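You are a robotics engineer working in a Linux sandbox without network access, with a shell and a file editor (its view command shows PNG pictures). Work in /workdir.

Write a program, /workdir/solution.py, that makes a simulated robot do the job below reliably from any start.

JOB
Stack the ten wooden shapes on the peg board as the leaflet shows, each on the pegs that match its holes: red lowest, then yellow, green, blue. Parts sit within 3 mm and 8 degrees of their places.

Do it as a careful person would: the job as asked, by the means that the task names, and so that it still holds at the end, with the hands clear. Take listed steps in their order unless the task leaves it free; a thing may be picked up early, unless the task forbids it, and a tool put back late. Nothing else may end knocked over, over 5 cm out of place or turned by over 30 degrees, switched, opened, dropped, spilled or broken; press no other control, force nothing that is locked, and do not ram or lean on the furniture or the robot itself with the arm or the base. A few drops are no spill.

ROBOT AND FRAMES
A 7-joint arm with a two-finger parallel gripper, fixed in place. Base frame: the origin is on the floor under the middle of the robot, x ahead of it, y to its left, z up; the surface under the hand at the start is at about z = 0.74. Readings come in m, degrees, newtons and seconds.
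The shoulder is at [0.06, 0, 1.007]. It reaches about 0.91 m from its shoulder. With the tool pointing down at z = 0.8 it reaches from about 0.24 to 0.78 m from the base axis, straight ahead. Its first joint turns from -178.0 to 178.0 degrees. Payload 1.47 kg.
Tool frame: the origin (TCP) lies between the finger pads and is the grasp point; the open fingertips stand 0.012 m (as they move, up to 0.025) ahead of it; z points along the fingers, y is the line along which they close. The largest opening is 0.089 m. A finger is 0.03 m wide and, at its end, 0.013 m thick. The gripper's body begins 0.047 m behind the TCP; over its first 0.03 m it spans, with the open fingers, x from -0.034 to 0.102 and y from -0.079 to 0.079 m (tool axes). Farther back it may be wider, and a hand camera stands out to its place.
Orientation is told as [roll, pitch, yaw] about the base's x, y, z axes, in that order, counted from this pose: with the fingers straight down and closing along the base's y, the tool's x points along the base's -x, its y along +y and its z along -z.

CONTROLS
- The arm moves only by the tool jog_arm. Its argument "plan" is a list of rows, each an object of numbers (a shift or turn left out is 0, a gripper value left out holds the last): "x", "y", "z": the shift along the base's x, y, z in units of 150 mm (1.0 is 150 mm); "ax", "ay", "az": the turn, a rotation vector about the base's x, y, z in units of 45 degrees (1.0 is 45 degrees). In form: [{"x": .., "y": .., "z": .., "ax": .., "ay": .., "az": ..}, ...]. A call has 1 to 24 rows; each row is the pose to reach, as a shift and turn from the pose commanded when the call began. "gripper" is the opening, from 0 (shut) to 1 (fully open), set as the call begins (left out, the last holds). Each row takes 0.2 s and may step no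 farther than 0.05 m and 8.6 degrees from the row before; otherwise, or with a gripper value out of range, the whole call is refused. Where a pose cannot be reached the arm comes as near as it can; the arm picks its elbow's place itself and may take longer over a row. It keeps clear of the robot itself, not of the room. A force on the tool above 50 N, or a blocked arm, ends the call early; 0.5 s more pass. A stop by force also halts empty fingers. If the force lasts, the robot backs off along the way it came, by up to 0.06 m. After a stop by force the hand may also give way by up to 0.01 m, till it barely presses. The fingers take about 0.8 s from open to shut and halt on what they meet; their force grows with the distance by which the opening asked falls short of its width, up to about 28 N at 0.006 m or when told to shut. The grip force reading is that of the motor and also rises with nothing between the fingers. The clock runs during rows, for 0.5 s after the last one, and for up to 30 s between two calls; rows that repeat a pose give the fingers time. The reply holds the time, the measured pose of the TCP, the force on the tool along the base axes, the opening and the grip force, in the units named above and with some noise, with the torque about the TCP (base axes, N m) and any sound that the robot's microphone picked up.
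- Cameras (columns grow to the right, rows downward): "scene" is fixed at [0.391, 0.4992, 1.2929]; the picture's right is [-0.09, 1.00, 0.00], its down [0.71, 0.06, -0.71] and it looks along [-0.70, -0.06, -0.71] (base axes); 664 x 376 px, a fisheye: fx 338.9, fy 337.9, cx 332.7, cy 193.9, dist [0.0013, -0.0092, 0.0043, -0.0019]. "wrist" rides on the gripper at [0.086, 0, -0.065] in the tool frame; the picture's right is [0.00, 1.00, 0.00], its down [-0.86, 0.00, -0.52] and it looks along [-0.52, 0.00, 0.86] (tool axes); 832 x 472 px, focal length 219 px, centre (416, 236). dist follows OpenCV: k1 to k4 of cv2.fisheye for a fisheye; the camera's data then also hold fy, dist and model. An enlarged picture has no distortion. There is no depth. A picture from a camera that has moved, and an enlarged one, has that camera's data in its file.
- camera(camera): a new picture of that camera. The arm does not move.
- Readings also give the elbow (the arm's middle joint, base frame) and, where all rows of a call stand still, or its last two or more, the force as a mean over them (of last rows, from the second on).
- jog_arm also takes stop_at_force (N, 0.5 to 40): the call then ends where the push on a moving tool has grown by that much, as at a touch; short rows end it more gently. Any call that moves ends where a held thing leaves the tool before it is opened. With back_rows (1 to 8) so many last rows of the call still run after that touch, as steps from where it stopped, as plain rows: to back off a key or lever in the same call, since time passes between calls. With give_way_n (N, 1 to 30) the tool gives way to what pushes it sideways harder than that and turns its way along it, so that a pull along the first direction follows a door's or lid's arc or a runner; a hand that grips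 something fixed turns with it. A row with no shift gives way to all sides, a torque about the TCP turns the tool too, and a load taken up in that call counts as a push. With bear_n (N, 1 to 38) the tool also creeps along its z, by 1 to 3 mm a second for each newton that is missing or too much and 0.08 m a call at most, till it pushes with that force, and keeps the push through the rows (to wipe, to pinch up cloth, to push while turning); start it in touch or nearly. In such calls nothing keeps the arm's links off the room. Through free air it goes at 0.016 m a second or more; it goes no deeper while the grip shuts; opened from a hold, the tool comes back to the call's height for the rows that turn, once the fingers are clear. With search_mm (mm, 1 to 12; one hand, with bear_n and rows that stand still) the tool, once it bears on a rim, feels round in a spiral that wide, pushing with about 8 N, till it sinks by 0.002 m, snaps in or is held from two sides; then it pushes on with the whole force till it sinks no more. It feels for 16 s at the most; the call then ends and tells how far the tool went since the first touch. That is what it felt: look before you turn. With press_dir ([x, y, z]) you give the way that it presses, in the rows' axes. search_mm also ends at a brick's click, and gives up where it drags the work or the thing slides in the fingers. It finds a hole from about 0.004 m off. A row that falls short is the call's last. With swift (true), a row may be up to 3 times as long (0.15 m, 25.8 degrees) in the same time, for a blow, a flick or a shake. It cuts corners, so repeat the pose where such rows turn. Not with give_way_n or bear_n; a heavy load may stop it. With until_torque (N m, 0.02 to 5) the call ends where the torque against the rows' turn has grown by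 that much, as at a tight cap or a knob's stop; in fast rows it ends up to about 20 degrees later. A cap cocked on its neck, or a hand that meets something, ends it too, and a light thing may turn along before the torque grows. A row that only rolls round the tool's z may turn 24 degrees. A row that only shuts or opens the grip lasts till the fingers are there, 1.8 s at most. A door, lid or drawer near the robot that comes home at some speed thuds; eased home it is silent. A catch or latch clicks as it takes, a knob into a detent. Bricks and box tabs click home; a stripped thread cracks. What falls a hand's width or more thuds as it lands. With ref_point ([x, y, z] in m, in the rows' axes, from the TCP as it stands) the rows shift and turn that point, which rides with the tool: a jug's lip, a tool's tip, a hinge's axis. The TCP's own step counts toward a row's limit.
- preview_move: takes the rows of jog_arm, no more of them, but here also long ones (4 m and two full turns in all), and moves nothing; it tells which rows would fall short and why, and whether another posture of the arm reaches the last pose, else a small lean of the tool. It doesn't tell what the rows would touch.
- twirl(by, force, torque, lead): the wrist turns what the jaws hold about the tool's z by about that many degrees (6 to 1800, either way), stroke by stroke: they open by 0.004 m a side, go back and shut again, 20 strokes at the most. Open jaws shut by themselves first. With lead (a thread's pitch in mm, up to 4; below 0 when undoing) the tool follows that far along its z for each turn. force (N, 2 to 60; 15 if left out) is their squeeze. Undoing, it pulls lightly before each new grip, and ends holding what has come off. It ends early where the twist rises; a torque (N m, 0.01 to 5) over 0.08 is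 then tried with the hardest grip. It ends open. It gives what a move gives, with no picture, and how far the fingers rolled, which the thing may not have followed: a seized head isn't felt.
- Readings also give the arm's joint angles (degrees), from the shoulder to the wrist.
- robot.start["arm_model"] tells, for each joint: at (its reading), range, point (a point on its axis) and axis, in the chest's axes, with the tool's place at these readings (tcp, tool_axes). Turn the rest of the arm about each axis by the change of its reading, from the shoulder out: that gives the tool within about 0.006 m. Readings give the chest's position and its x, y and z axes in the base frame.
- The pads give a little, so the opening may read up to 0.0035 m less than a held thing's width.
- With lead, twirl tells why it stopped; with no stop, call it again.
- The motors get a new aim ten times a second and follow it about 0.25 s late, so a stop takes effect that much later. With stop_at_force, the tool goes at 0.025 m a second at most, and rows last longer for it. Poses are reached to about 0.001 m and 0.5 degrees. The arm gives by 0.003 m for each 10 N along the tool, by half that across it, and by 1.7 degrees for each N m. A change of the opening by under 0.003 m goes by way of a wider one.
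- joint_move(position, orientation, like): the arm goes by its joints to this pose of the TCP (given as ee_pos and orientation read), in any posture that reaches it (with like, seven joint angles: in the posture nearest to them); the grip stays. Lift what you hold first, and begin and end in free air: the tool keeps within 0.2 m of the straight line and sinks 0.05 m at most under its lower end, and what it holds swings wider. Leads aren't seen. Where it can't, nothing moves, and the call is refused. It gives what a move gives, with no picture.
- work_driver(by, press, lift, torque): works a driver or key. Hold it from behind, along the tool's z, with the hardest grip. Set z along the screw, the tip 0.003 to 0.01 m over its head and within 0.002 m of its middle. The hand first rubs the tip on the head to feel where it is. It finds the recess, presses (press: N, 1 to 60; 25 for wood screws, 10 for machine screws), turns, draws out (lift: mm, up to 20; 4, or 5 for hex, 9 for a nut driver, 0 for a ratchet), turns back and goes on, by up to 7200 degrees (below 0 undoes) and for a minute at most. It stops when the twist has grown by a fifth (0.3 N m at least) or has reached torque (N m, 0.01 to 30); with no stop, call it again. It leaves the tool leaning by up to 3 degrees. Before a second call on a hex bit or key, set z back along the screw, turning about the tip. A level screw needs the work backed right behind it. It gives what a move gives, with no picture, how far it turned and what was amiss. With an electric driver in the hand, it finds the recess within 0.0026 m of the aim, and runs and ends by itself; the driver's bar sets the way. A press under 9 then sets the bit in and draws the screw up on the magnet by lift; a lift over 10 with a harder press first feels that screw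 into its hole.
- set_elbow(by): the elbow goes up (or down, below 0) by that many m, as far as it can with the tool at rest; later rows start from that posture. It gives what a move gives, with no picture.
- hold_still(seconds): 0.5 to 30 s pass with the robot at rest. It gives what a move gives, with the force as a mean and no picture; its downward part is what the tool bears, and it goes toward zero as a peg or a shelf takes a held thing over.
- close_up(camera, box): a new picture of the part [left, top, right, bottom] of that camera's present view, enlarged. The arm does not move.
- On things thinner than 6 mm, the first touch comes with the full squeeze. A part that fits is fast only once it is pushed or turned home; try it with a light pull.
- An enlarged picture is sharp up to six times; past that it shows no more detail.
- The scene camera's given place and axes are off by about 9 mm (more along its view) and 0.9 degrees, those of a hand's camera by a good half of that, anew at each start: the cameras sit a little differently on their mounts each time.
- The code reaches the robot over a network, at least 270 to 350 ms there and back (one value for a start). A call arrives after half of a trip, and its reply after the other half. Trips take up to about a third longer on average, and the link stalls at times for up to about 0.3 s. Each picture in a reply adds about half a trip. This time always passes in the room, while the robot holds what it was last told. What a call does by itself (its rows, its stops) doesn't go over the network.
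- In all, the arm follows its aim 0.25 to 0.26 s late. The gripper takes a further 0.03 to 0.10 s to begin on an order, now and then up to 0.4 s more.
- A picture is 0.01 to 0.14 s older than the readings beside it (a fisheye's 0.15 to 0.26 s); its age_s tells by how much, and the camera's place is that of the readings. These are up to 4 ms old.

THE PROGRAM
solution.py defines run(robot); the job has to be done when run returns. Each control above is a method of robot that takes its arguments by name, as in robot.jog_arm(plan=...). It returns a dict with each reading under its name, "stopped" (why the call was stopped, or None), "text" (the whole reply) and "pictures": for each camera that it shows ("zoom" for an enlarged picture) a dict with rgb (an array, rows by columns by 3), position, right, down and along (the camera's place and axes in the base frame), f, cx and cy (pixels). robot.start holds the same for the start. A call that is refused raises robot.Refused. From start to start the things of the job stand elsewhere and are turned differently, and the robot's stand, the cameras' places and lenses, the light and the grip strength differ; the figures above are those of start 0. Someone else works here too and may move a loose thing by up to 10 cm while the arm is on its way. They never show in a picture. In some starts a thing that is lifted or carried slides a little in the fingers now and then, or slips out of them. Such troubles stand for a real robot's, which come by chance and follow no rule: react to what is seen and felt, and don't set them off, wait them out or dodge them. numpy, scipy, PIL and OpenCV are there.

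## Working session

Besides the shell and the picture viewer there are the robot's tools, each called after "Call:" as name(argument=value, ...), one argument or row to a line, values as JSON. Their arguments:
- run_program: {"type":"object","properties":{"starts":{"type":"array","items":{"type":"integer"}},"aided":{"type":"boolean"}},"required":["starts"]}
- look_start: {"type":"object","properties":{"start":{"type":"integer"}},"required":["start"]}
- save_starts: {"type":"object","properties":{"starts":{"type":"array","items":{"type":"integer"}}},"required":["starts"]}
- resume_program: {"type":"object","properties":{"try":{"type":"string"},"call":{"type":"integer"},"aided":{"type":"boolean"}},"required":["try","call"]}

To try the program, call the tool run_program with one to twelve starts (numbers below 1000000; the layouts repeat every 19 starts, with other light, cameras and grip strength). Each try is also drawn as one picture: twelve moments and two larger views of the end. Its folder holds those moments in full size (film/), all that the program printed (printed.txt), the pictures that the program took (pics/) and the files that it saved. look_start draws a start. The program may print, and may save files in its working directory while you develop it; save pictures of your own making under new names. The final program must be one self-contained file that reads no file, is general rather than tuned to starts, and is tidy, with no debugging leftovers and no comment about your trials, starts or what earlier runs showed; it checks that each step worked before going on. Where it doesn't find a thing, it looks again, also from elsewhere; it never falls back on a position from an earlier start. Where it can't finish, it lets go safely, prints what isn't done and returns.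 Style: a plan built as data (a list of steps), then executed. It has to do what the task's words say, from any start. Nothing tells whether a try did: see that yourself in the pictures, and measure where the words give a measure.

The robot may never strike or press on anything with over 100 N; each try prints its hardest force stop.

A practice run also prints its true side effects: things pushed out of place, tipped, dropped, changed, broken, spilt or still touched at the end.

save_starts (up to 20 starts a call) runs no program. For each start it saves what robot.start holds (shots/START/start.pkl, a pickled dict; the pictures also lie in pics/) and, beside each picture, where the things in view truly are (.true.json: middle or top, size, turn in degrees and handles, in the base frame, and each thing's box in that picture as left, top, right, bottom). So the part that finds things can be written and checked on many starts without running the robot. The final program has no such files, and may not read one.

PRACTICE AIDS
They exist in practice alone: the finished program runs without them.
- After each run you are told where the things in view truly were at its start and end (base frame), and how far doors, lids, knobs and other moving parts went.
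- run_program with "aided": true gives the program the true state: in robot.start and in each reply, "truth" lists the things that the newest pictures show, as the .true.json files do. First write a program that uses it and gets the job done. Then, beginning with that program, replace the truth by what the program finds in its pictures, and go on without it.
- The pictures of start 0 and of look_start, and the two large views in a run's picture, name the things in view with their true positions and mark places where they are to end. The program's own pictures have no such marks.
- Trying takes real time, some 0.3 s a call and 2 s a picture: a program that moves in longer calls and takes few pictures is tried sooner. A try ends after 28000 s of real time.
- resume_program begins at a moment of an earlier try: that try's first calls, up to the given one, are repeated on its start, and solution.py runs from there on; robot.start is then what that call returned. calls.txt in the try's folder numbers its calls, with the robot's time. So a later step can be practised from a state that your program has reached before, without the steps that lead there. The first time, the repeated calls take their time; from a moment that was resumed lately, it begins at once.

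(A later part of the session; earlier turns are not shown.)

```bash
cd /workdir && cat src/d_job.py
```

```text
# ---------------------------------------------------------------- the job

HELD_BOX = [300, 215, 532, 375]         # part of the wrist picture that shows a held piece
STATION_BOX = [96, 0, 736, 363]         # part that shows the board under the hand
ATTEMPTS = 10


def name(key):
    return f'{key[0]} {key[1].name}'


class Job:
    def __init__(self, robot):
        self.robot, self.arm, self.scene = robot, Arm(robot), Scene()
        self.mount, self.gain = Frame(), np.ones(3)
        self.held = None        # the piece in the fingers, in the tool's frame
        self.empty = 0.0        # the opening below which the fingers have lost it
        self.views = []         # of the first look over the table

    # -- looking

    def view(self, picture):
        hand = hand_boxes(self.arm.tool, self.arm.opening)
        dump('view', picture['position'], picture['f'], self.arm.tool.pos, self.arm.tool.rot, self.arm.opening)  #dev
        return View(picture, self.mount, self.gain, hand)

    def look(self, box=None):
        if box is None:
            return self.view(self.robot.camera(camera='wrist')['pictures']['wrist'])
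        return self.view(self.robot.close_up(camera='wrist', box=box)['pictures']['zoom'])

    def look_closely(self, view, points):
        """An enlarged picture of the part of a view that shows these points."""
        pixels = view.project(points)
        middle, half = (pixels.min(0) + pixels.max(0)) / 2, np.maximum(0.65 * np.ptp(pixels, axis=0), 45)
        box = np.clip([middle - half, middle + half], 0, view.size)
        return self.look(box.astype(int).ravel().tolist()) if (box[1] - box[0]).min() > 40 else view

    def held_boxes(self):
        return [replace(self.held, frame=self.arm.tool @ self.held.frame).box()] if self.held else []

    def notice(self, view):
        """Note the loose pieces that a view shows lying flat; gives the view back."""
        scene = self.scene
        wanted = [key for key in PIECES if key not in scene.stacked and not (self.held and key == self.held.key)]
        found = find_pieces(view, scene.table, wanted, scene.leaflet_boxes() + scene.board_boxes() + self.held_boxes())
        for piece in found[::-1]:
            scene.note(piece)
        log('  see', [f'{p.colour[0]}{p.shape.name[0]} {p.score:.2f} {p.frame.pos[0]:.3f},{p.frame.pos[1]:.3f}' for p in found])  #dev
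        return view

    def look_from(self, spot, wound, lean, height):
        """Look at the table from over a spot, given by its radius and bearing."""
        self.travel(from_polar(np.r_[spot, self.scene.table + height, wound * DEG, 0, -lean * DEG, 0]))
        return self.notice(self.look())

    def look_round(self):
        """Views of the table from one place after another."""
        for side, wound, lean in ((0, 0, 37), (-1, 0, 37), (1, 0, 37), (1, 90, 15), (0, 150, 15),
                                  (-1, 90, 15), (0, -90, 15), (0, -150, 15), (1, -90, 15)):
            yield self.look_from(self.scene.lookout(side, self.arm.tool.pos), wound, lean, 0.24)

    def strays(self, view, key):
        """Outlines and places of patches of a piece's colour that no other known thing explains."""
        scene, z = self.scene, self.scene.table + 0.02
        return [(outline, np.r_[middle, z])
                for outline, middle, _ in patches(view, key[0], z, [scene.board, *scene.pieces(but=key)])
                if outside(scene.fence(), middle) < 0.2 and view.sees(lift(middle[None], z), scene.leaflet_boxes())]

    def examine(self, key, place):
        """See from three sides how a piece lies at a place; None if it is not there."""
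        scene, sightings = self.scene, []
        spot = place + 0.2 * (np.mean(scene.ground, 0) - place)
        first = 100 if self.arm.polar()[3] > 0 else -100
        views = [self.look_from((np.clip(radius(spot), 0.3, 0.58), bearing(spot)), wound, 0, 0.17)
                 for wound in (first, 0, -first)]
        for view in views:
            self.track_board(view)
        for view in views:
            near = [outline for outline, middle in self.strays(view, key) if np.linalg.norm(middle - place) < 0.1]
            if near:
                sightings.append((view, max(near, key=cv2.contourArea)))
        if len(sightings) < 2:
            return None
        fits = [fit_outlines(other, sightings) for other in PIECES if other[0] == key[0] and other not in scene.stacked]
        piece = best_fit(fits)
        log('  examine', place, len(sightings), fits, round(piece.frame.tilt / DEG), piece.middle)  #dev
        plausible = scene.table < piece.middle[2] < scene.table + 0.13
        return piece if piece.key == key and piece.score > 0.6 and plausible else None

    def search(self, key):
        """Find a piece that may have been moved or have fallen, and may lie in any way."""
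        scene, examined = self.scene, []
        for view in chain([self.notice(self.look())], self.look_round()):
            places = [scene.loose[key].middle] if key in scene.loose else [p for _, p in self.strays(view, key)]
            for place in sorted(places, key=lambda place: np.linalg.norm(place - self.arm.tool.pos)):
                if all(np.linalg.norm(place - other) > 0.03 for other in examined):
                    examined.append(place)
                    piece = self.examine(key, place) or scene.loose.get(key)
                    if piece:
                        return piece
            if key in scene.loose:
                return scene.loose[key]
        raise Setback('it is nowhere to be seen')

    def refind_board(self, views):
        scene = self.scene
        around = from_polar(np.r_[scene.lookout(0, self.arm.tool.pos), np.zeros(5)]).pos
        for tried in [views, *([view] for view in views[::-1] if len(views) > 1)]:
            board = find_board(tried, scene.table, around, self.held_boxes())
            log('  find board', board)  #dev
            if board.score > 0.45:
                scene.board = board
                return True
        return False

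    def search_board(self):
        if not any(self.refind_board([view]) for view in self.look_round()):
            raise Setback('the board is nowhere to be seen')

    def track_board(self, view, also=()):
        """Correct the board's pose from a near view; tells whether it is still about there."""
        scene = self.scene
        solids = [piece.box() for piece in [*scene.pieces(), *also]] + self.held_boxes()
        fits = [refine([view], scene.board, reaches, (0.002, 0.002, 1e-6, 1e-6, 1e-6, 0.02), solids)
                for reaches in ((0.005, 0.003, 0.0015, 0.001), (0.02, 0.012, 0.008, 0.005, 0.003, 0.0015, 0.001))]
        board = max(fits, key=lambda fit: fit.shares[RIM] + fit.shares[PEG])
        log('  board', board, 'moved', scene.board.frame.inverse() @ board.frame, [round(f.shares[RIM] + f.shares[PEG], 2) for f in fits])  #dev
        if board.shares[RIM] + board.shares[PEG] < 1.1:
            return False
        scene.board = board
        return True

    def measure_held(self):
        """Find how the piece sits in the fingers; tells whether it could be made out."""
        view, tool = self.look(HELD_BOX), self.arm.tool
        view.hand, view.camera = [], tool.inverse() @ view.camera
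        piece = fit_held(view, self.held)
        log('  held', replace(piece, frame=tool @ piece.frame), 'in hand', piece.frame, 'change', (piece.middle - self.held.middle) * 1e3, round(piece.frame.angle(self.held.frame) / DEG, 1))  #dev
        if piece.score > 0.65:
            self.held = piece
        return piece.score > 0.65

    def is_seated(self, key, view, tolerance=0.004):
        scene, seat = self.scene, self.scene.seat(key)
        solids = scene.peg_boxes() + [piece.box() for piece in scene.pieces() if piece.shape is not seat.shape]
        piece = refine([view], seat, (0.004, 0.002, 0.001), (0.002, 0.002, 0.005, 0.03, 0.03, 0.03), solids, [RIM])
        log('  seated', piece, seat.frame.inverse() @ piece.frame)  #dev
        return piece.score > 0.6 and piece.frame.distance(seat.frame) < tolerance and piece.frame.tilt < 4 * DEG

    # -- moving

    def check_held(self):
        if self.held and (self.arm.opening < self.empty or 'left' in (self.arm.stopped or '')):
            self.held = None
            raise Setback('it slipped out of the fingers')

    def expect(self, arrived):
        self.check_held()
        if not arrived:
            raise Setback(f'the arm did not get there ({self.arm.stopped})')

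    def safe_height(self, tool):
        """The height at which the hand, turned like this, and what it holds clear the pegs."""
        hang = -(self.held.rims() @ tool.rot[2]).min() if self.held else 0.0
        return self.scene.table + max(CRUISE, TALLEST_PEG + 0.012 + hang)

    def rise(self):
        arm, height = self.arm, self.safe_height(self.arm.aim)
        if arm.aim.pos[2] < height - 0.003:
            self.expect(arm.persist(lambda: arm.glide(arm.aim.at_height(height), 0.015)))

    def unwind(self):
        """Bring the arm back to its plain posture, in free air over the middle of the things."""
        arm, scene = self.arm, self.scene
        free_air = np.r_[0.47, scene.lookout(0, arm.tool.pos)[1], scene.table + 0.25, np.zeros(4)]
        self.rise()
        arm.follow(scene.route(arm.polar(), free_air)) or arm.glide(arm.aim.at_height(free_air[2]))
        self.expect(arm.tool.pos[2] > free_air[2] - 0.05)
        arm.untangle(from_polar(free_air))

    def travel(self, goal):
        def go():
            return arm.follow(self.scene.route(arm.polar(), to_polar(goal)))

        arm = self.arm
        if arm.tangled() and not self.held and arm.tool.distance(goal) > 0.05:
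            self.unwind()
        self.rise()
        arrived = arm.persist(go)
        if not arrived and not arm.stopped:
            self.unwind()
            arrived = arm.persist(go)
        self.expect(arrived)
        arm.tuck_elbow()

    def hover(self, tool):
        height = max(self.safe_height(tool), self.safe_height(self.arm.aim), tool.pos[2] + 0.02)
        self.travel(tool.at_height(height))

    def let_go(self):
        self.arm.grip(self.arm.opening + RELEASE)
        self.held = None

    # -- handling one piece

    def approach(self, key, doubtful):
        """Go over a piece and see from there how it lies."""
        scene = self.scene
        self.rise()
        if self.arm.opening < 0.05:
            self.arm.grip(0.065)
        for _ in range(4):
            expected = scene.loose[key] if key in scene.loose and not doubtful else self.search(key)
            scene.loose.pop(key, None)
            if not scene.lies_flat(expected):
                return expected
            expected = scene.levelled(expected)
            self.hover(scene.best_grasp(expected, self.arm.aim).tool)
            self.notice(self.look())
            if key in scene.loose and scene.loose[key].frame.distance(expected.frame) < 0.03:
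                return scene.loose.pop(key)
            if doubtful and key not in scene.loose:
                return expected
        raise Setback('it is not where it was seen')

    def pick(self, piece):
        """Grip a piece and lift it; tells whether it can be stacked as it is held."""
        arm = self.arm
        grasp = self.scene.best_grasp(piece, arm.aim)
        log('  pick', piece, grasp.tool, grasp.width, grasp.opening, grasp.direct, grasp.info)  #dev
        arm.grip(grasp.opening)
        self.hover(grasp.before)
        self.expect(arm.creep(grasp.before, 0.02))
        self.expect(arm.creep(grasp.tool))
        arm.grip(grasp.width - SQUEEZE)
        self.empty = grasp.width - 0.7 * SQUEEZE
        if not self.empty < arm.opening < (grasp.width + 0.004 if grasp.direct else grasp.opening):
            arm.grip(grasp.opening)
            raise Setback('the fingers did not close on it')
        self.held = replace(piece, frame=grasp.tool.inverse() @ piece.frame).facing(CAMERA)
        self.rise()
        return grasp.direct

    def set_down(self):
        """Put the held piece on a free part of the table."""
        arm, scene = self.arm, self.scene
        self.hover(scene.free_spot(self.held, arm.aim))
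        self.measure_held()
        self.notice(self.look())
        goal = scene.free_spot(self.held, arm.aim)
        self.hover(goal)
        arm.creep(goal.raised(0.02), 0.02) and arm.creep(goal.raised(-0.004), 0.002, force=4)
        self.check_held()
        scene.note(scene.levelled(replace(self.held, frame=arm.tool @ self.held.frame, score=1.0)))
        self.let_go()
        self.rise()

    def setting(self):
        setting = self.scene.best_setting(self.held, self.arm.aim, self.scene.obstacles())
        if setting is None:
            self.set_down()
            raise Setback('it does not sit well in the fingers')
        return setting[1:]

    def line_up(self):
        """Hold the piece over its pegs and measure both; gives the tool's seat and release height."""
        for _ in range(3):
            self.hover(self.setting()[0])
            if not self.measure_held():
                self.set_down()
                raise Setback('it cannot be made out in the fingers')
            if self.track_board(self.look(STATION_BOX)):
                return self.setting()
            self.search_board()
        raise Setback('the board is not where it was seen')

    def lower(self):
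        """Lower the held piece down its pegs; tells whether it went far enough to be let go."""
        arm, scene, key = self.arm, self.scene, self.held.key
        tool, short = self.line_up()
        tips = scene.table + key[1].peg_top - scene.seat(key).frame.pos[2]
        log('  place', tool, short, tips)  #dev
        self.hover(tool)
        if arm.ease_down(tool.raised(tips + 0.003)):
            log('  entry', name(key), tool.local(arm.tool.pos)[:2] * 1e3)  #dev
            if arm.nudge_down(tool.pos[2] + tips - 0.009, 0.002):
                log('  entered', name(key), tool.local(arm.tool.pos)[:2] * 1e3)  #dev
                arm.nudge_down(tool.pos[2] + short, 0.005)
        self.check_held()
        log('  lowered', name(key), tool.local(arm.tool.pos) * 1e3, short * 1e3)  #dev
        return arm.tool.pos[2] - tool.pos[2] < max(short + 0.004, 0.013)

    def place(self):
        """Put the held piece on its pegs, let go and see that it is seated."""
        scene, key = self.scene, self.held.key
        if not any(self.lower() for _ in range(3)):
            self.set_down()
            raise Setback('it does not slide down its pegs')
        self.let_go()
        self.rise()
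        view = self.look(STATION_BOX)
        self.track_board(view, [scene.seat(key)])
        if not self.is_seated(key, view):
            raise Setback('it is not seated')
        scene.stacked.append(key)

    # -- the steps of the plan

    def survey(self):
        picture = self.robot.start['pictures']['wrist']
        self.gain = white_balance(picture, self.scene.table)
        self.notice(self.view(picture))
        for view in self.look_round():
            self.views.append(view)
            if len(self.views) >= 3 and len(self.scene.loose) >= len(PIECES) - 2:
                return
        if not self.scene.loose:
            raise Setback('no shapes are to be seen')

    def calibrate(self):
        scene = self.scene
        for wounds in ((100, 0, -100), (-140, -50, 50, 140)):
            self.views += [self.look_from(scene.lookout(0, self.arm.tool.pos), wound, 0, 0.19) for wound in wounds]
            sightings = [(view, piece) for view in self.views for piece in find_pieces(view, scene.table, PIECES)]
            mount, table, error = calibrate(sightings, scene.table)
            if error < 0.0005:
                self.mount, scene.table = mount, table
                for view in self.views:
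                    view.camera = view.nominal @ mount
                return
        raise Setback('the views do not agree')

    def locate(self):
        scene = self.scene
        scene.leaflet = find_leaflet(self.views[:3], scene.table, np.mean(scene.ground, 0))
        scene.loose, scene.ground = {}, []
        for view in self.views:
            self.notice(view)
        if not self.refind_board(self.views):
            self.search_board()

    def stack(self, key):
        scene, doubtful = self.scene, False
        if any(other not in scene.stacked for other in PIECES[:PIECES.index(key)] if other[1] is key[1]):
            raise Setback('a shape that belongs under it is missing')
        for _ in range(ATTEMPTS):
            try:
                if not self.held:
                    piece = self.approach(key, doubtful)
                    if piece.frame.distance(scene.seat(key).frame) < 0.004 and piece.frame.tilt < 6 * DEG:
                        return scene.stacked.append(key)
                    if not self.pick(piece):
                        self.set_down()
                        continue
                return self.place()
            except (Setback, self.robot.Refused) as trouble:
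                doubtful = True
                print(f'{name(key)}: {trouble}')
                log('SETBACK', name(key), trouble)  #dev
        raise Setback('every attempt failed')

    def inspect(self):
        scene = self.scene
        middle = scene.board.frame.pos
        self.travel(from_polar([radius(middle) - 0.07, bearing(middle), scene.table + 0.2, 0, 0, -20 * DEG, 0]))
        view = self.look()
        self.track_board(self.look_closely(view, scene.board.rims()))
        tops = {shape: (colour, shape) for colour, shape in scene.stacked}.values()
        wrong = [name(key) for key in tops
                 if not self.is_seated(key, self.look_closely(view, scene.seat(key).rims()), THICK / 2)]
        if wrong:
            raise Setback('not seen in place: ' + ', '.join(wrong))

    def clear_hand(self):
        """Put down whatever is held, right where it is if need be, and lift the hand off everything."""
        arm, troubles = self.arm, (Setback, self.robot.Refused)
        if self.held:
            with suppress(*troubles):
                self.set_down()
        with suppress(*troubles):
            if self.held:
                arm.creep(arm.aim.at_height(self.scene.table + 0.02), force=4)
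                self.let_go()
            self.rise()


@dataclass
class Step:
    words: str
    action: callable
    arguments: tuple = ()
    vital: bool = False     # nothing after it can be done without it


def make_plan():
    return [Step('look over the table', Job.survey, vital=True),
            Step('calibrate the wrist camera', Job.calibrate, vital=True),
            Step('locate the board, the shapes and the leaflet', Job.locate, vital=True),
            *(Step(f'stack the {name(key)}', Job.stack, (key,)) for key in PIECES),
            Step('check the stacks', Job.inspect)]


def run(robot):
    job, plan, undone = Job(robot), make_plan(), []
    for index, step in enumerate(plan):
        log('STEP', step.words, job.arm.reply['t'], round(time.process_time()))  #dev
        try:
            step.action(job, *step.arguments)
        except (Setback, robot.Refused) as trouble:
            undone.append(f'{step.words} ({trouble})')
            log('FAILED', undone[-1])  #dev
            job.clear_hand()
            if step.vital:
                undone += [later.words for later in plan[index + 1:]]
                break
    print('Not done: ' + '; '.join(undone) if undone else 'All ten shapes are stacked.')
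```

```bash
cd /workdir && cat src/a_geometry.py
```

```text
"""Stack ten wooden shapes on a peg board: red lowest, then yellow, green and blue.

Things are found by fitting their outlines to pictures of the wrist camera, whose
mounting is first calibrated on the shapes' holes. Each shape is measured again in the
fingers, lowered onto its pegs under a force guard, and looked at once it is released.
Lengths are in metres and angles in radians.
"""
from contextlib import suppress
from dataclasses import dataclass, replace
from itertools import chain, product

import cv2
import numpy as np
from scipy.optimize import least_squares
from scipy.spatial.transform import Rotation
import pickle, time  #dev
LOG = open('log.txt', 'w'); DUMP = open('dump.pkl', 'wb')  #dev
def log(*a): print(*[np.round(x, 4).tolist() if isinstance(x, (np.ndarray, float, np.floating)) else x for x in a], file=LOG, flush=True)  #dev
def dump(*a): pickle.dump(a, DUMP); DUMP.flush()  #dev

DEG = np.pi / 180
UP = np.array([0.0, 0.0, 1.0])


class Setback(Exception):
    """Something did not go as planned."""


# ---------------------------------------------------------------- geometry

def wrap(angle, period=2 * np.pi):
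    return (angle + period / 2) % period - period / 2


def turn(vector):
    return Rotation.from_rotvec(vector).as_matrix()


def yawed(angle):
    return turn(angle * UP)


def lift(points, z):
    """Points of a plane, given a height."""
    return np.c_[points, np.broadcast_to(z, len(points))]


def ring(radius, count):
    angles = np.pi / 2 + np.arange(count) * 2 * np.pi / count
    return radius * np.c_[np.cos(angles), np.sin(angles)]


def rectangle(width, height):
    return np.array([[-1, -1], [1, -1], [1, 1], [-1, 1]]) * [width / 2, height / 2]


def grid(xs, ys):
    return np.stack(np.meshgrid(xs, ys), -1).reshape(-1, 2)


def hull(points):
    """Convex hull of points seen from above, in millimetres."""
    return cv2.convexHull(np.float32(np.asarray(points)[:, :2] * 1000))


def outside(polygon, point):
    """How far a point lies outside a hull."""
    return -cv2.pointPolygonTest(polygon, (1000 * float(point[0]), 1000 * float(point[1])), True) / 1000


class Frame:
    """A position and an orientation."""

    def __init__(self, pos=(0, 0, 0), rot=np.eye(3)):
        self.pos, self.rot = np.array(pos, float), np.array(rot, float)

    def world(self, points):
        return points @ self.rot.T + self.pos

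    def local(self, points):
        return (points - self.pos) @ self.rot

    def __matmul__(self, other):
        return Frame(self.world(other.pos), self.rot @ other.rot)

    def inverse(self):
        return Frame(-self.pos @ self.rot, self.rot.T)

    def raised(self, height):
        return Frame(self.pos + height * UP, self.rot)

    def at_height(self, z):
        return self.raised(z - self.pos[2])

    def distance(self, other):
        return np.linalg.norm(self.pos - other.pos)

    def angle(self, other):
        return Rotation.from_matrix(self.rot @ other.rot.T).magnitude()

    @property
    def yaw(self):
        return np.arctan2(self.rot[1, 0], self.rot[0, 0])

    @property
    def tilt(self):
        return np.arccos(min(1.0, abs(self.rot[2, 2])))
    def __repr__(self): return f"<{np.round(self.pos * 1e3, 1).tolist()} {np.round(Rotation.from_matrix(self.rot).as_euler('xyz', degrees=True), 1).tolist()}>"  #dev


@dataclass
class Box:
    """A solid that may hide things from the camera."""
    frame: Frame
    low: tuple
    high: tuple

    def hides(self, eye, points):
        start = self.frame.local(eye)
        way = self.frame.local(points) - start + 1e-12
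        a, b = (self.low - start) / way, (self.high - start) / way
        return np.maximum(np.minimum(a, b).max(1), 0) < np.minimum(np.maximum(a, b).min(1), 1)


def rounded(core, radius, step):
    """Points and normals along a convex polygon that is grown by a radius."""
    points, angles = [], []
    for a, b, c in zip(core, np.roll(core, -1, 0), np.roll(core, -2, 0)):
        side = np.arctan2(*(b - a)[::-1]) - np.pi / 2
        bend = (np.arctan2(*(c - b)[::-1]) - np.pi / 2 - side) % (2 * np.pi)
        straight, curved = round(np.linalg.norm(b - a) / step), max(3, round(radius * bend / step))
        points += [a + (b - a) * (i + 0.5) / straight for i in range(straight)] + [b] * curved
        angles += [side] * straight + [side + bend * (i + 0.5) / curved for i in range(curved)]
    normals = np.c_[np.cos(angles), np.sin(angles)]
    return np.array(points) + radius * normals, normals


# ---------------------------------------------------------------- the toy

THICK = 0.016
HOLE_RADIUS = 0.0053
PEG_RADIUS = 0.0044
PEG_CHAMFER = 0.003
TALLEST_PEG = 0.096
LEAFLET_WIDTH, LEAFLET_LENGTH, LEAFLET_DEPTH, LEAFLET_LEAN = 0.42, 0.297, 0.193, 27 * DEG


@dataclass(eq=False)
class Shape:
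    """An upright prism; its frame lies in the middle of its underside."""
    name: str
    outline: np.ndarray
    normals: np.ndarray
    holes: np.ndarray
    symmetry: float = 2 * np.pi     # smallest turn that leaves it looking the same
    flats: float = 2 * np.pi        # turn from one good way to grip it to the next
    station: float = 0.0            # place of its pegs along the board
    peg_top: float = 0.0            # above the table
    thick: float = THICK
    bevel: float = 0.0013


CIRCLE = Shape('circle', ring(0.0258, 48), ring(1, 48), np.zeros((1, 2)),
               15 * DEG, 15 * DEG, -0.126, 0.048)
OBLONG = Shape('oblong', *rounded(rectangle(0.024, 0.048), 0.00385, 0.0035), ring(0.013, 2),
               180 * DEG, 90 * DEG, -0.046, 0.064)
TRIANGLE = Shape('triangle', *rounded(ring(0.0244, 3), 0.0079, 0.0035), ring(0.015, 3),
                 120 * DEG, 60 * DEG, 0.038, 0.080)
SQUARE = Shape('square', *rounded(rectangle(0.044, 0.044), 0.0041, 0.0035), rectangle(0.026, 0.026),
               90 * DEG, 90 * DEG, 0.126, TALLEST_PEG)
BOARD = Shape('board', *rounded(rectangle(0.316, 0.072), 0.012, 0.005), np.zeros((0, 2)),
              thick=0.022, bevel=0.002)
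SHAPES = (CIRCLE, OBLONG, TRIANGLE, SQUARE)
LAYERS = {'red': SHAPES, 'yellow': SHAPES[1:], 'green': SHAPES[2:], 'blue': SHAPES[3:]}
PIECES = [(colour, shape) for colour, shapes in LAYERS.items() for shape in shapes]
PEGS = [(hole + [shape.station, 0], shape.peg_top) for shape in SHAPES for hole in shape.holes]


@dataclass
class Body:
    """A piece or the board where it is thought to be, and how well that fits the pictures."""
    colour: str
    shape: Shape
    frame: Frame
    score: float = 0.0
    shares: dict = None     # of the edges of each sort that agree
    def __repr__(self): return f"{self.colour} {self.shape.name} {self.frame} s={self.score:.2f} {np.round(list((self.shares or {}).values()), 2).tolist()}"  #dev

    @property
    def key(self):
        return self.colour, self.shape

    @property
    def middle(self):
        return self.frame.world(self.shape.thick / 2 * UP)

    def rims(self):
        """Points along the lower and the upper edge."""
        outline = self.shape.outline
        return self.frame.world(np.r_[lift(outline, 0), lift(outline, self.shape.thick)])

    def facing(self, point):
        """The same body, with that face as its top which is turned to a point."""
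        over = self.frame.local(point)[2] > self.shape.thick / 2
        return self if over else replace(self, frame=self.frame @ Frame(self.shape.thick * UP, np.diag([-1, 1, -1])))

    def box(self):
        outline = self.shape.outline
        return Box(self.frame, (*outline.min(0), 0), (*outline.max(0), self.shape.thick))


# ---------------------------------------------------------------- the robot's build

SHOULDER = np.array([0.06, 0.0, 1.007])
UPPER_ARM, FOREARM = 0.298, 0.351
FINGERS_DOWN = np.diag([1.0, -1.0, -1.0])
FULL_OPENING = 0.089
MOST_TWIST = 158 * DEG
CAMERA = np.array([0.086, 0.0, -0.065])     # in the tool's frame


def bearing(point):
    return np.arctan2(point[1] - SHOULDER[1], point[0] - SHOULDER[0])


def radius(point):
    return np.hypot(point[0] - SHOULDER[0], point[1] - SHOULDER[1])


def hand_pose(pos, heading, lean=0.0):
    """The tool's frame with the camera towards `heading` and the fingers leaning that way."""
    return Frame(pos, yawed(heading) @ turn([0, -lean, 0]) @ FINGERS_DOWN)


def to_polar(tool):
    """Radius, bearing, height, twist of the wrist and lean (three numbers) of a tool frame."""
    heading = np.arctan2(tool.rot[0, 1], -tool.rot[1, 1])
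    lean = Rotation.from_matrix(yawed(-heading) @ tool.rot @ FINGERS_DOWN).as_rotvec()
    return np.r_[radius(tool.pos), bearing(tool.pos), tool.pos[2], wrap(heading - bearing(tool.pos)), lean]


def from_polar(polar):
    out, towards, z, twist = polar[:4]
    pos = (SHOULDER[0] + out * np.cos(towards), SHOULDER[1] + out * np.sin(towards), z)
    return Frame(pos, yawed(towards + twist) @ turn(polar[4:]) @ FINGERS_DOWN)


def twist(tool):
    return to_polar(tool)[3]


def wrist_point(tool):
    """The place of the wrist's bending joint, from the shoulder."""
    inwards = tool.local(SHOULDER) * [1, 1, 0]
    return tool.world(0.076 * inwards / np.linalg.norm(inwards) - 0.247 * UP) - SHOULDER


def reachable(tool):
    return np.linalg.norm(wrist_point(tool)) < 0.636 and radius(tool.pos) > 0.19 and abs(twist(tool)) < MOST_TWIST


def wrist_bend(tool):
    """The angle between forearm and fingers; where it is small, the wrist may flip over."""
    x, y, z = wrist = wrist_point(tool)
    stretch = np.linalg.norm(wrist)
    corner = np.arccos(min(1.0, (stretch ** 2 + FOREARM ** 2 - UPPER_ARM ** 2) / (2 * stretch * FOREARM)))
    pitch = np.arccos(z / stretch) + corner + 13 * DEG
    return np.arccos(yawed(np.arctan2(y, x)) @ [np.sin(pitch), 0, np.cos(pitch)] @ tool.rot[:, 2])


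def fingertip(opening):
    """How far the fingertips stand ahead of the tool's origin."""
    return np.sqrt(0.055 ** 2 - (opening / 2 - 0.009) ** 2) - 0.030


def hand_parts(narrow, wide):
    """Boxes round one half of the hand (finger, knuckle, body, camera) between two openings."""
    tip = fingertip(narrow)
    return np.array([[(-0.0155, narrow / 2, -0.030), (0.0155, wide / 2 + 0.0135, tip)],
                     [(-0.018, narrow / 2, -0.050), (0.018, wide / 2 + 0.035, fingertip(wide) - 0.034)],
                     [(-0.036, -0.079, -0.160), (0.036, 0.079, -0.047)],
                     [(0.0, -0.079, -0.077), (0.102, 0.079, -0.047)],
                     [(0.0, -0.079, -0.120), (0.130, 0.079, -0.077)]])


def hand_boxes(tool, opening):
    """The parts of the hand that its own camera sees."""
    mirrored = tool @ Frame(rot=np.diag([1.0, -1.0, 1.0]))
    return [Box(side, low - 0.001, high + 0.001)
            for side in (tool, mirrored) for low, high in hand_parts(opening, opening)[:3]]
```

```bash
cd /workdir && cat src/b_vision.py
```

```text
# ---------------------------------------------------------------- seeing

# Range of hue and of saturation, and the mix of red, green and blue that sets a colour off.
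COLOURS = {'red': ((-25, 20), (0.3, 1.0), (0.80, -0.35, -0.45)),
           'yellow': ((38, 65), (0.5, 1.0), (0.48, 0.33, -0.81)),
           'green': ((90, 165), (0.25, 1.0), (-0.60, 0.78, -0.18)),
           'blue': ((205, 250), (0.3, 1.0), (-0.60, -0.18, 0.78)),
           'wood': ((20, 50), (0.25, 0.65), (0.60, 0.18, -0.78))}
RIM, HOLE, PEG = range(3)
STENCIL_STEP, STENCIL_HALF = 0.0015, 27
MAP_STEP, MAP_SIZE = 0.004, 351


class View:
    """A picture of the wrist camera, white-balanced by `gain`."""

    def __init__(self, picture, mount=Frame(), gain=1.0, hand=()):
        u, _, vt = np.linalg.svd(np.array([picture['right'], picture['down'], picture['along']]).T)
        self.nominal = Frame(picture['position'], u @ vt)
        self.camera = self.nominal @ mount
        self.hand = list(hand)
        self.focal = picture['f']
        self.centre = np.array([picture['cx'], picture['cy']]) - 0.5
        self.size = np.array(picture['rgb'].shape[1::-1])
        self.linear = cv2.GaussianBlur(np.float32(picture['rgb'] * gain / 255) ** 2.2, (0, 0), 0.6)
        self.rgb = self.linear ** np.float32(1 / 2.2)
        self.log = np.log(255 * self.rgb + 30)
        self.hsv = cv2.cvtColor(self.rgb, cv2.COLOR_RGB2HSV)

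    def project(self, points):
        local = self.camera.local(points)
        return self.focal * local[:, :2] / np.maximum(local[:, 2:], 1e-3) + self.centre

    def on_plane(self, pixels, z):
        rays = lift((pixels - self.centre) / self.focal, 1.0) @ self.camera.rot.T
        return self.camera.pos + rays * ((z - self.camera.pos[2]) / np.minimum(rays[:, 2:], -1e-3))

    def sees(self, points, solids=(), border=0):
        pixels = self.project(points)
        seen = ((pixels >= border) & (pixels <= self.size - 1 - border)).all(1)
        for box in [*self.hand, *solids]:
            seen &= ~box.hides(self.camera.pos, points)
        return seen

    def mask(self, colour):
        (first, last), (palest, deepest), _ = COLOURS[colour]
        hue, saturation, value = cv2.split(self.hsv)
        return np.uint8(((hue - first) % 360 < last - first) & (saturation * value > 0.05)
                        & (saturation > palest) & (saturation <= deepest))


def sample(image, pixels):
    return cv2.remap(image, np.float32(pixels), None, cv2.INTER_LINEAR, borderMode=cv2.BORDER_REPLICATE)


def white_balance(picture, table):
    """Gains that make the table grey."""
    view = View(picture)
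    pixels = grid(np.arange(0, view.size[0], 4), np.arange(0, view.size[1], 4))
    out = radius(view.on_plane(pixels, table).T)
    _, saturation, value = view.hsv[pixels[:, 1], pixels[:, 0]].T
    rgb = view.rgb[pixels[:, 1], pixels[:, 0]][(out > 0.35) & (out < 0.75) & (saturation < 0.35) & (value > 0.2)]
    if len(rgb) < 100:
        return np.ones(3)
    blueness = rgb[:, 2] / rgb[:, 0]
    grey = np.median(rgb[blueness >= np.percentile(blueness, 60)], 0)
    return grey.mean() / grey


def arc(centre, size, z, normals, sort):
    """Edge points round a level circle: places, ways outwards, ways along, and their sort."""
    return (lift(centre + size * normals, z), lift(normals, 0), lift(normals[:, ::-1] * [-1, 1], 0),
            np.full(len(normals), sort))


def peg_edges(eye):
    """The sides, tips and feet of the pegs as they show from `eye`, in the board's frame."""
    parts = []
    for foot, top in PEGS:
        away = np.linalg.norm(eye[:2] - foot)
        near = (eye[:2] - foot) / away
        side = near[::-1] * [-1, 1]
        fan = np.linspace(-1.1, 1.1, 5)[:, None]
        fan = near * np.cos(fan) + side * np.sin(fan)
        if away < 0.8 * (eye[2] - top):
            parts.append(arc(foot, PEG_RADIUS, top - PEG_CHAMFER, -fan, PEG))
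        if away > 0.2 * (eye[2] - top):
            parts.append(arc(foot, PEG_RADIUS, BOARD.thick, fan, PEG))
            heights = np.arange(top - PEG_CHAMFER - 0.002, BOARD.thick + 0.003, -0.005)
            for normal in (side, -side):
                normals = np.tile(normal + near * PEG_RADIUS / away, (len(heights), 1))
                places, outwards, _, sorts = arc(foot, PEG_RADIUS, heights, normals, PEG)
                parts.append((places, outwards, np.tile(UP, (len(heights), 1)), sorts))
    return parts


def model_edges(shape, eye):
    """The edges of a shape that show from `eye`, in the shape's frame."""
    facing = ((eye[:2] - shape.outline) * shape.normals).sum(1)
    z = np.where(facing > 0, shape.bevel, shape.thick - shape.bevel)
    slope = np.arctan2(-facing, eye[2] - z)
    outwards = lift(shape.normals * np.cos(slope)[:, None], np.sin(slope))
    places, _, along, sorts = arc(shape.outline, -shape.bevel, z, shape.normals, RIM)
    parts = [(places + shape.bevel * outwards, outwards, along, sorts)]
    parts += [arc(hole, -HOLE_RADIUS, shape.thick - 0.0005, ring(1, 16), HOLE) for hole in shape.holes]
    if shape is BOARD:
        parts += peg_edges(eye)
    return [np.concatenate(column) for column in zip(*parts)]


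class Match:
    """For each edge point of a body, the picture's edge that lies within `reach` of it."""

    def __init__(self, view, body, reach, solids, sorts):
        frame = body.frame
        columns = model_edges(body.shape, frame.local(view.camera.pos))
        local, outwards, along, sort = (column[np.isin(columns[3], sorts)] for column in columns)
        points = frame.world(local)
        pixels = view.project(points)
        along = view.project(points + 1e-4 * along @ frame.rot.T) - pixels
        along /= np.linalg.norm(along, axis=1, keepdims=True) + 1e-12
        across = along[:, ::-1] * [1, -1]
        outwards = view.project(points + 1e-4 * outwards @ frame.rot.T) - pixels
        across *= np.sign((outwards * across).sum(1, keepdims=True))
        scale = np.maximum(view.camera.local(points)[:, 2], 1e-3) / view.focal

        def step(image, offsets, half):
            """The change of colour from outside to inside at these offsets."""
            middle = pixels[:, None] + across[:, None] * offsets[..., None]
            return sum(sign * sample(image, middle - (sign * half * across + k * along)[:, None])
                       for k in (-1, 0, 1) for sign in (1, -1)) / 3

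        span = np.clip(reach / scale, 2.5, 50)[:, None]
        spread = np.linspace(-1, 1, 29)
        change = step(view.log, span * spread, np.maximum(0.8, span / 14))
        tint = np.where((sort == RIM)[:, None], COLOURS[body.colour][2], 1 / 3)
        strength = np.einsum('nsc,nc->ns', change, tint)
        strength[sort == PEG] = 0.6 * np.linalg.norm(change[sort == PEG], axis=2)
        inner = strength[:, 1:-1]
        peaks = np.pad(inner * ((inner >= strength[:, 2:]) & (inner > strength[:, :-2])), ((0, 0), (1, 1)))
        rows, best = np.arange(len(local)), (peaks * np.exp(-0.7 * spread ** 2)).argmax(1)
        offsets = span * spread[best, None] + np.minimum(2.0, 8e-4 / scale)[:, None] * np.linspace(-1, 1, 15)
        change = step(view.linear, offsets, 0.8)
        weight = np.einsum('nsc,nc->ns', change, change[:, 7])
        weight = np.maximum(weight - 0.7 * weight.max(1, keepdims=True), 0) + 1e-12
        offset = (weight * offsets).sum(1) / weight.sum(1)

        self.view, self.sort = view, sort
        self.seen = view.sees(points, solids, span)
        found = self.seen & (peaks[rows, best] > np.where(sort == PEG, 0.025, 0.04))
        self.agrees = found & (abs(offset) < np.maximum(7e-4 / scale, 1.2))
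        self.local, self.across, self.scale = local[found], across[found], scale[found]
        self.pixels = (pixels + across * offset[:, None])[found]

    def errors(self, frame):
        """Distances of the model's edges from the picture's, and how they change with the pose."""
        view, points = self.view, frame.world(self.local)
        seen = view.camera.local(points)
        ray = seen[:, :2] / seen[:, 2:]
        errors = ((ray * view.focal + view.centre - self.pixels) * self.across).sum(1) * seen[:, 2] / view.focal
        slope = lift(self.across, -(self.across * ray).sum(1)) @ view.camera.rot.T
        return errors, np.c_[slope, np.cross(points - frame.pos, slope)]


def refine(views, body, reaches, freedom, solids=(), sorts=(RIM, HOLE, PEG)):
    """Fit a body to the edges in some views; `freedom` bounds its shifts and turns.

    The score is the share of the edges in sight that agree, for the sort that agrees least.
    """
    moved, prior = np.zeros(6), np.diag((3e-4 / np.array(freedom)) ** 2)
    for reach in reaches:
        matches = [Match(view, body, reach, solids, sorts) for view in views]
        for _ in range(3):
            normal, pull = prior.copy(), prior @ moved
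            for match in matches:
                errors, slopes = match.errors(body.frame)
                weight = 1 / (1 + (errors / np.maximum(0.3 * reach, 0.5 * match.scale)) ** 2) ** 2
                normal += (slopes.T * weight) @ slopes
                pull += slopes.T @ (weight * errors)
            change = -np.linalg.solve(normal, pull)
            moved += change
            body = replace(body, frame=Frame(body.frame.pos + change[:3], turn(change[3:]) @ body.frame.rot))
    matches = [Match(view, body, reaches[-1], solids, sorts) for view in views]
    sort, seen, agrees = (np.concatenate([getattr(match, name) for match in matches])
                          for name in ('sort', 'seen', 'agrees'))
    least_seen = 0.15 if body.shape is BOARD else 0.6
    shares = {s: agrees[sort == s].sum() / max(seen[sort == s].sum(), least_seen * (sort == s).sum() / len(views))
              for s in np.unique(sort)}
    return replace(body, score=min(shares.values()), shares=shares)


def best_fit(bodies):
    return max(bodies, key=lambda body: body.score, default=None)


def patches(view, colour, z, explained=()):
    """Patches of a colour that may hold a piece: their outlines, and middles and sizes on the plane at `z`."""
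    mask = view.mask(colour)
    for piece in explained:
        rims = piece.rims() + 0.05 * (piece.rims() - piece.middle)
        if piece.colour == colour and view.camera.local(rims)[:, 2].min() > 0.03:
            cv2.fillConvexPoly(mask, cv2.convexHull(np.int32(np.round(view.project(rims)))), 0)
    mask = cv2.morphologyEx(mask, cv2.MORPH_OPEN, np.ones((3, 3), np.uint8))
    if explained:
        mask = cv2.morphologyEx(mask, cv2.MORPH_CLOSE, np.ones((13, 13), np.uint8))    # across pegs
    for contour in cv2.findContours(mask, cv2.RETR_EXTERNAL, cv2.CHAIN_APPROX_NONE)[0]:
        patch = hull(view.on_plane(contour[:, 0], z))
        middle, size = cv2.minEnclosingCircle(patch)
        middle = np.array(middle) / 1000
        near = np.linalg.norm(middle - view.camera.pos[:2]) < 0.55 and radius(middle) < 1.0
        if near and len(contour) >= 20 and cv2.contourArea(patch) > 500 and size < 100:
            yield contour[:, 0], middle, size / 1000


def stencil(shape, angle, skew):
    """A piece as it shows on the plane of its top face; its underside is shifted by `skew`."""
    def drawn(points):
        return np.int32(np.round(16 * (points / STENCIL_STEP + STENCIL_HALF)))

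    rot, image = yawed(angle)[:2, :2].T, np.zeros((2 * STENCIL_HALF + 1,) * 2, np.uint8)
    outline = shape.outline @ rot
    cv2.fillConvexPoly(image, cv2.convexHull(drawn(np.r_[outline, outline + skew])), 100, cv2.LINE_AA, 4)
    cv2.fillConvexPoly(image, drawn(outline), 255, cv2.LINE_AA, 4)
    for hole in shape.holes @ rot:
        cv2.fillConvexPoly(image, drawn(hole + ring(HOLE_RADIUS, 12)), 0, cv2.LINE_AA, 4)
    return np.float32(image)


def stencil_fits(view, colour, z):
    """For each patch and shape, the piece lying flat at height `z` that looks most like the patch."""
    top = z + THICK
    paint = view.mask(colour) * view.hsv[..., 1] * view.hsv[..., 2]
    for _, middle, size in patches(view, colour, top):
        half = STENCIL_HALF + round(max(size - 0.015, 0.012) / STENCIL_STEP)
        steps = np.arange(-half, half + 1) * STENCIL_STEP
        pixels = view.project(lift(middle + grid(steps, steps), top))
        window = sample(paint, pixels.reshape(len(steps), -1, 2))
        skew = view.on_plane(view.project(lift(middle[None], z)), top)[0, :2] - middle
        for shape in LAYERS[colour]:
            fits = []
            for angle in np.arange(0, shape.symmetry - 0.1, 10 * DEG):
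                likeness = cv2.matchTemplate(window, stencil(shape, angle, skew), cv2.TM_CCOEFF_NORMED)
                _, score, _, place = cv2.minMaxLoc(likeness)
                place = middle + (np.array(place) + STENCIL_HALF - half) * STENCIL_STEP
                fits.append(Body(colour, shape, Frame((*place, z), yawed(angle)), score))
            yield best_fit(fits)


def find_pieces(view, z, wanted, solids=()):
    """Those of the wanted pieces that this view shows whole, lying flat at height `z`."""
    colours = {colour for colour, _ in wanted}
    guesses = sorted((guess for colour in colours for guess in stencil_fits(view, colour, z)), key=lambda g: -g.score)
    found = []
    for index, guess in enumerate(guesses):
        margin = guess.frame.world(lift(guess.shape.outline + 0.004 * guess.shape.normals, THICK))
        if (guess.score > 0.74 and guess.key in wanted and view.sees(margin, solids).mean() > 0.9
                and all(guess.frame.distance(better.frame) > 0.028 for better in guesses[:index])
                and all(guess.key != piece.key for piece in found)):
            piece = refine([view], guess, (0.003, 0.002, 0.0015), (0.01, 0.01, 0.01, 1e-6, 1e-6, 1), solids)
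            top = view.on_plane(view.project(piece.frame.world(THICK * UP)[None]), z + THICK)[0]
            if piece.shares[HOLE] > 0.55:
                found.append(replace(piece, frame=Frame(top - THICK * UP, piece.frame.rot), score=guess.score))
    return found


def fit_held(view, held):
    """The best fit of a piece that may have slid or swivelled between the pads; all in the tool's frame."""
    slides = [(x, z, pitch) for x, z in grid(np.arange(-2, 3), np.arange(-3, 4)) for pitch in range(-2, 3)]
    best = replace(held, score=0.0)
    for x, z, pitch in sorted(slides, key=np.linalg.norm):
        slide = Frame(held.middle + [0.006 * x, 0, 0.005 * z], turn([0, 20 * DEG * pitch, 0])) @ Frame(-held.middle)
        fit = refine([view], replace(held, frame=slide @ held.frame), (0.006, 0.004, 0.002),
                     (0.01, 0.01, 0.01, 1e-6, 0.3, 1e-6), sorts=[RIM])
        if fit.score > 0.4:
            fit = refine([view], fit, (0.0015, 0.001, 0.001), (0.005, 0.005, 0.005, 0.1, 0.1, 0.1))
            best = best_fit([best, replace(fit, score=(2 * fit.shares[RIM] + fit.shares[HOLE]) / 3)])
        if best.score > 0.8:
            break
    return best


def fit_outlines(key, sightings):
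    """The pose, level or not, in which a piece best fills the outlines that several views show."""
    solid, directions = Body(*key, Frame(-THICK / 2 * UP)), ring(1, 24).T
    corners, normal, pull = solid.rims(), np.zeros((3, 3)), np.zeros(3)
    for view, outline in sightings:
        ray = view.camera.rot @ [*((outline.min(0) + outline.max(0)) / 2 - view.centre), view.focal]
        aside = np.eye(3) - np.outer(ray, ray) / (ray @ ray)
        normal, pull = normal + aside, pull + aside @ view.camera.pos
    middle = np.linalg.solve(normal, pull)
    extents = [(view, (outline @ directions).max(0), view.camera.local(middle)[2] / view.focal)
               for view, outline in sightings]

    def errors(x):
        """Millimetres by which the piece overshoots the outlines; that counts less, as parts may be hidden."""
        points = corners @ turn(x[3:]).T + x[:3]
        over = np.concatenate([((view.project(points) @ directions).max(0) - extent) * scale
                               for view, extent, scale in extents])
        return 1000 * np.minimum(over, 0.6 * over)

    starts = [np.r_[middle, rotation] for rotation in Rotation.random(500, 0).as_rotvec()]
    fits = [least_squares(errors, start, loss='cauchy', x_scale=[1e-3] * 3 + [0.04] * 3, max_nfev=30)
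            for start in sorted(starts, key=lambda x: abs(errors(x)).sum())[:8]]
    best = min(fits, key=lambda fit: fit.cost)
    frame = Frame(best.x[:3], turn(best.x[3:])) @ solid.frame
    return Body(*key, frame, np.mean(1 / (1 + (best.fun / 1.5) ** 2))).facing(middle + UP)


def sweep(maps, around, z, angles, response):
    """For each angle, the strongest response on maps turned by it, and the frame of that place."""
    middle = MAP_SIZE // 2
    for angle in angles:
        warp = cv2.getRotationMatrix2D((middle, middle), angle / DEG, 1)
        values = response(*(cv2.warpAffine(np.float32(m), warp, (MAP_SIZE, MAP_SIZE)) for m in maps))
        _, strongest, _, place = cv2.minMaxLoc(values)
        turned = Frame((*around[:2], z), yawed(angle))
        yield strongest, turned @ Frame((*((np.array(place) - middle) * MAP_STEP), 0))


def band(image, length, width, shift=0.0):
    """Means of a map over rectangles whose middles lie `shift` further along its columns."""
    size = tuple(2 * round(side / MAP_STEP / 2) + 1 for side in (length, width))
    return np.roll(cv2.blur(image, size, borderType=cv2.BORDER_CONSTANT), -round(shift / MAP_STEP), 0)


def merged_map(views, images, around, z):
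    """Images of some views laid onto the plane at `z` and averaged, and where that map holds."""
    steps = (np.arange(MAP_SIZE) - MAP_SIZE // 2) * MAP_STEP
    points = lift(grid(steps, steps) + around[:2], z)
    total = count = np.zeros((MAP_SIZE, MAP_SIZE))
    for view, image in zip(views, images):
        seen = view.sees(points).reshape(count.shape)
        total = total + seen * sample(np.float32(image), view.project(points).reshape(*count.shape, 2))
        count = count + seen
    return total / np.maximum(count, 1), count > 0


def find_board(views, table, around, solids=()):
    """The board's best fit to these views, tried both ways round."""
    def response(wood):
        inner = band(wood, 0.335, 0.092)
        return inner - (band(wood, 0.375, 0.132) * 0.375 * 0.132 - inner * 0.335 * 0.092) / 0.0187

    masks = [np.maximum.reduce([view.mask(colour) for colour in COLOURS]) for view in views]
    wood, _ = merged_map(views, masks, around, table + BOARD.thick)
    places = sorted(sweep([wood], around, table, np.arange(0, 180, 3) * DEG, response), key=lambda p: -p[0])
    guesses = []
    for _, frame in places:
        if len(guesses) < 3 and all(frame.distance(other) > 0.05 for other in guesses):
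            guesses.append(frame)
    freedom = (0.03, 0.03, 1e-6, 1e-6, 1e-6, 0.2)
    rough = best_fit(refine(views, Body('wood', BOARD, frame), (0.015, 0.008, 0.004, 0.002), freedom, solids, [RIM])
                     for frame in guesses)
    return best_fit(refine(views, replace(rough, frame=rough.frame @ Frame(rot=yawed(angle))),
                           (0.002, 0.0015), freedom, solids) for angle in (0, np.pi))


def find_leaflet(views, table, around):
    """The frame of the leaflet's foot (y points behind it): a bright step of the leaflet's width."""
    def response(bright, seen):
        step = np.clip(band(bright, 0, 0, 0.004) - band(bright, 0, 0.008, -0.012), -0.25, 0.25)
        step *= band(seen, 0, 0.04) > 0.99
        step[:MAP_SIZE // 2] = 0
        return 2 * band(step, LEAFLET_WIDTH, 0) - 1.2 * band(step, LEAFLET_WIDTH + 0.084, 0)

    maps = merged_map(views, [view.log.min(2) for view in views], around, table)
    angles = bearing(around) - np.pi / 2 + np.arange(-55, 56) * DEG
    strength, foot = max(sweep(maps, around, table, angles, response), key=lambda place: place[0])
    log('leaflet', strength, foot)  #dev
    return foot if strength > 0.08 else None


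def hole_pixels(view, piece):
    """Where the middles of a piece's holes lie in a view (None for one that doesn't show dark)."""
    offsets = grid(*[np.linspace(-0.008, 0.008, 33)] * 2)
    out = np.linalg.norm(offsets, axis=1)
    for hole in piece.shape.holes:
        for _ in range(3):
            pixels = view.project(piece.frame.world(lift(hole + offsets, THICK)))
            light = sample(view.linear, pixels[None])[0].sum(1)
            face, pit = np.median(light[(out > 0.0068) & (out < 0.008)]), np.percentile(light[out < 0.004], 70)
            weight = np.clip(2 * (face - light) / (face - pit + 1e-6) - 0.5, 0, 1) * (out < 0.0072)
            hole = hole + weight @ offsets / (weight.sum() + 1e-9)
        yield view.project(piece.frame.world(lift(hole[None], THICK)))[0] if pit < 0.6 * face else None


def calibrate(sightings, table):
    """The camera's mounting and the table's height under which all views agree on the holes.

    Also gives the usual remaining disagreement.
    """
    first, rows = {}, []
    for view, piece in sightings:
        reference = first.setdefault(piece.key, piece).frame
        if reference.distance(piece.frame) < 0.04:
            apart = piece.frame.yaw - reference.yaw
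            alike = Frame(rot=yawed(wrap(apart, piece.shape.symmetry) - apart))
            pixels = hole_pixels(view, replace(piece, frame=piece.frame @ alike))
            rows += [(4 * PIECES.index(piece.key) + i, view, pixel)
                     for i, pixel in enumerate(pixels) if pixel is not None]
    same = np.equal.outer(*[[hole for hole, _, _ in rows]] * 2)
    repeated = same.sum(1) > 1
    if repeated.sum() < 24:
        raise Setback('too few holes were seen to calibrate the camera')
    rays = np.array([[*((pixel - view.centre) / view.focal), 1] for _, view, pixel in rows])
    eyes = np.array([view.nominal.pos for _, view, _ in rows])
    axes = np.array([view.nominal.rot for _, view, _ in rows])

    def errors(x, trust):
        start = eyes + axes @ x[:3]
        way = np.einsum('nij,nj->ni', axes, rays @ turn(x[3:6]).T)
        depth = (table + x[6] + THICK - 0.0007 - start[:, 2:]) / way[:, 2:]
        places, weight = (start + way * depth)[:, :2], 0.25 / depth
        share = same * (trust * weight[:, 0] ** 2)
        return 1000 * weight * (places - share @ places / share.sum(1, keepdims=True))

    x, trust = np.zeros(7), np.ones(len(rows))
    for _ in range(3):
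        x = least_squares(lambda x: np.r_[errors(x, trust).ravel(), x * [20, 20, 20, 20, 20, 20, 200]],
                          x, loss='soft_l1', f_scale=0.4, x_scale=1e-3).x
        left = np.linalg.norm(errors(x, trust), axis=1)
        trust = 1 / (1 + left ** 2)
    log('calib', len(rows), x[:3] * 1e3, x[3:6] / DEG, x[6] * 1e3, np.median(left[repeated]))  #dev
    return Frame(x[:3], turn(x[3:6])), table + x[6], np.median(left[repeated]) / 1000
```

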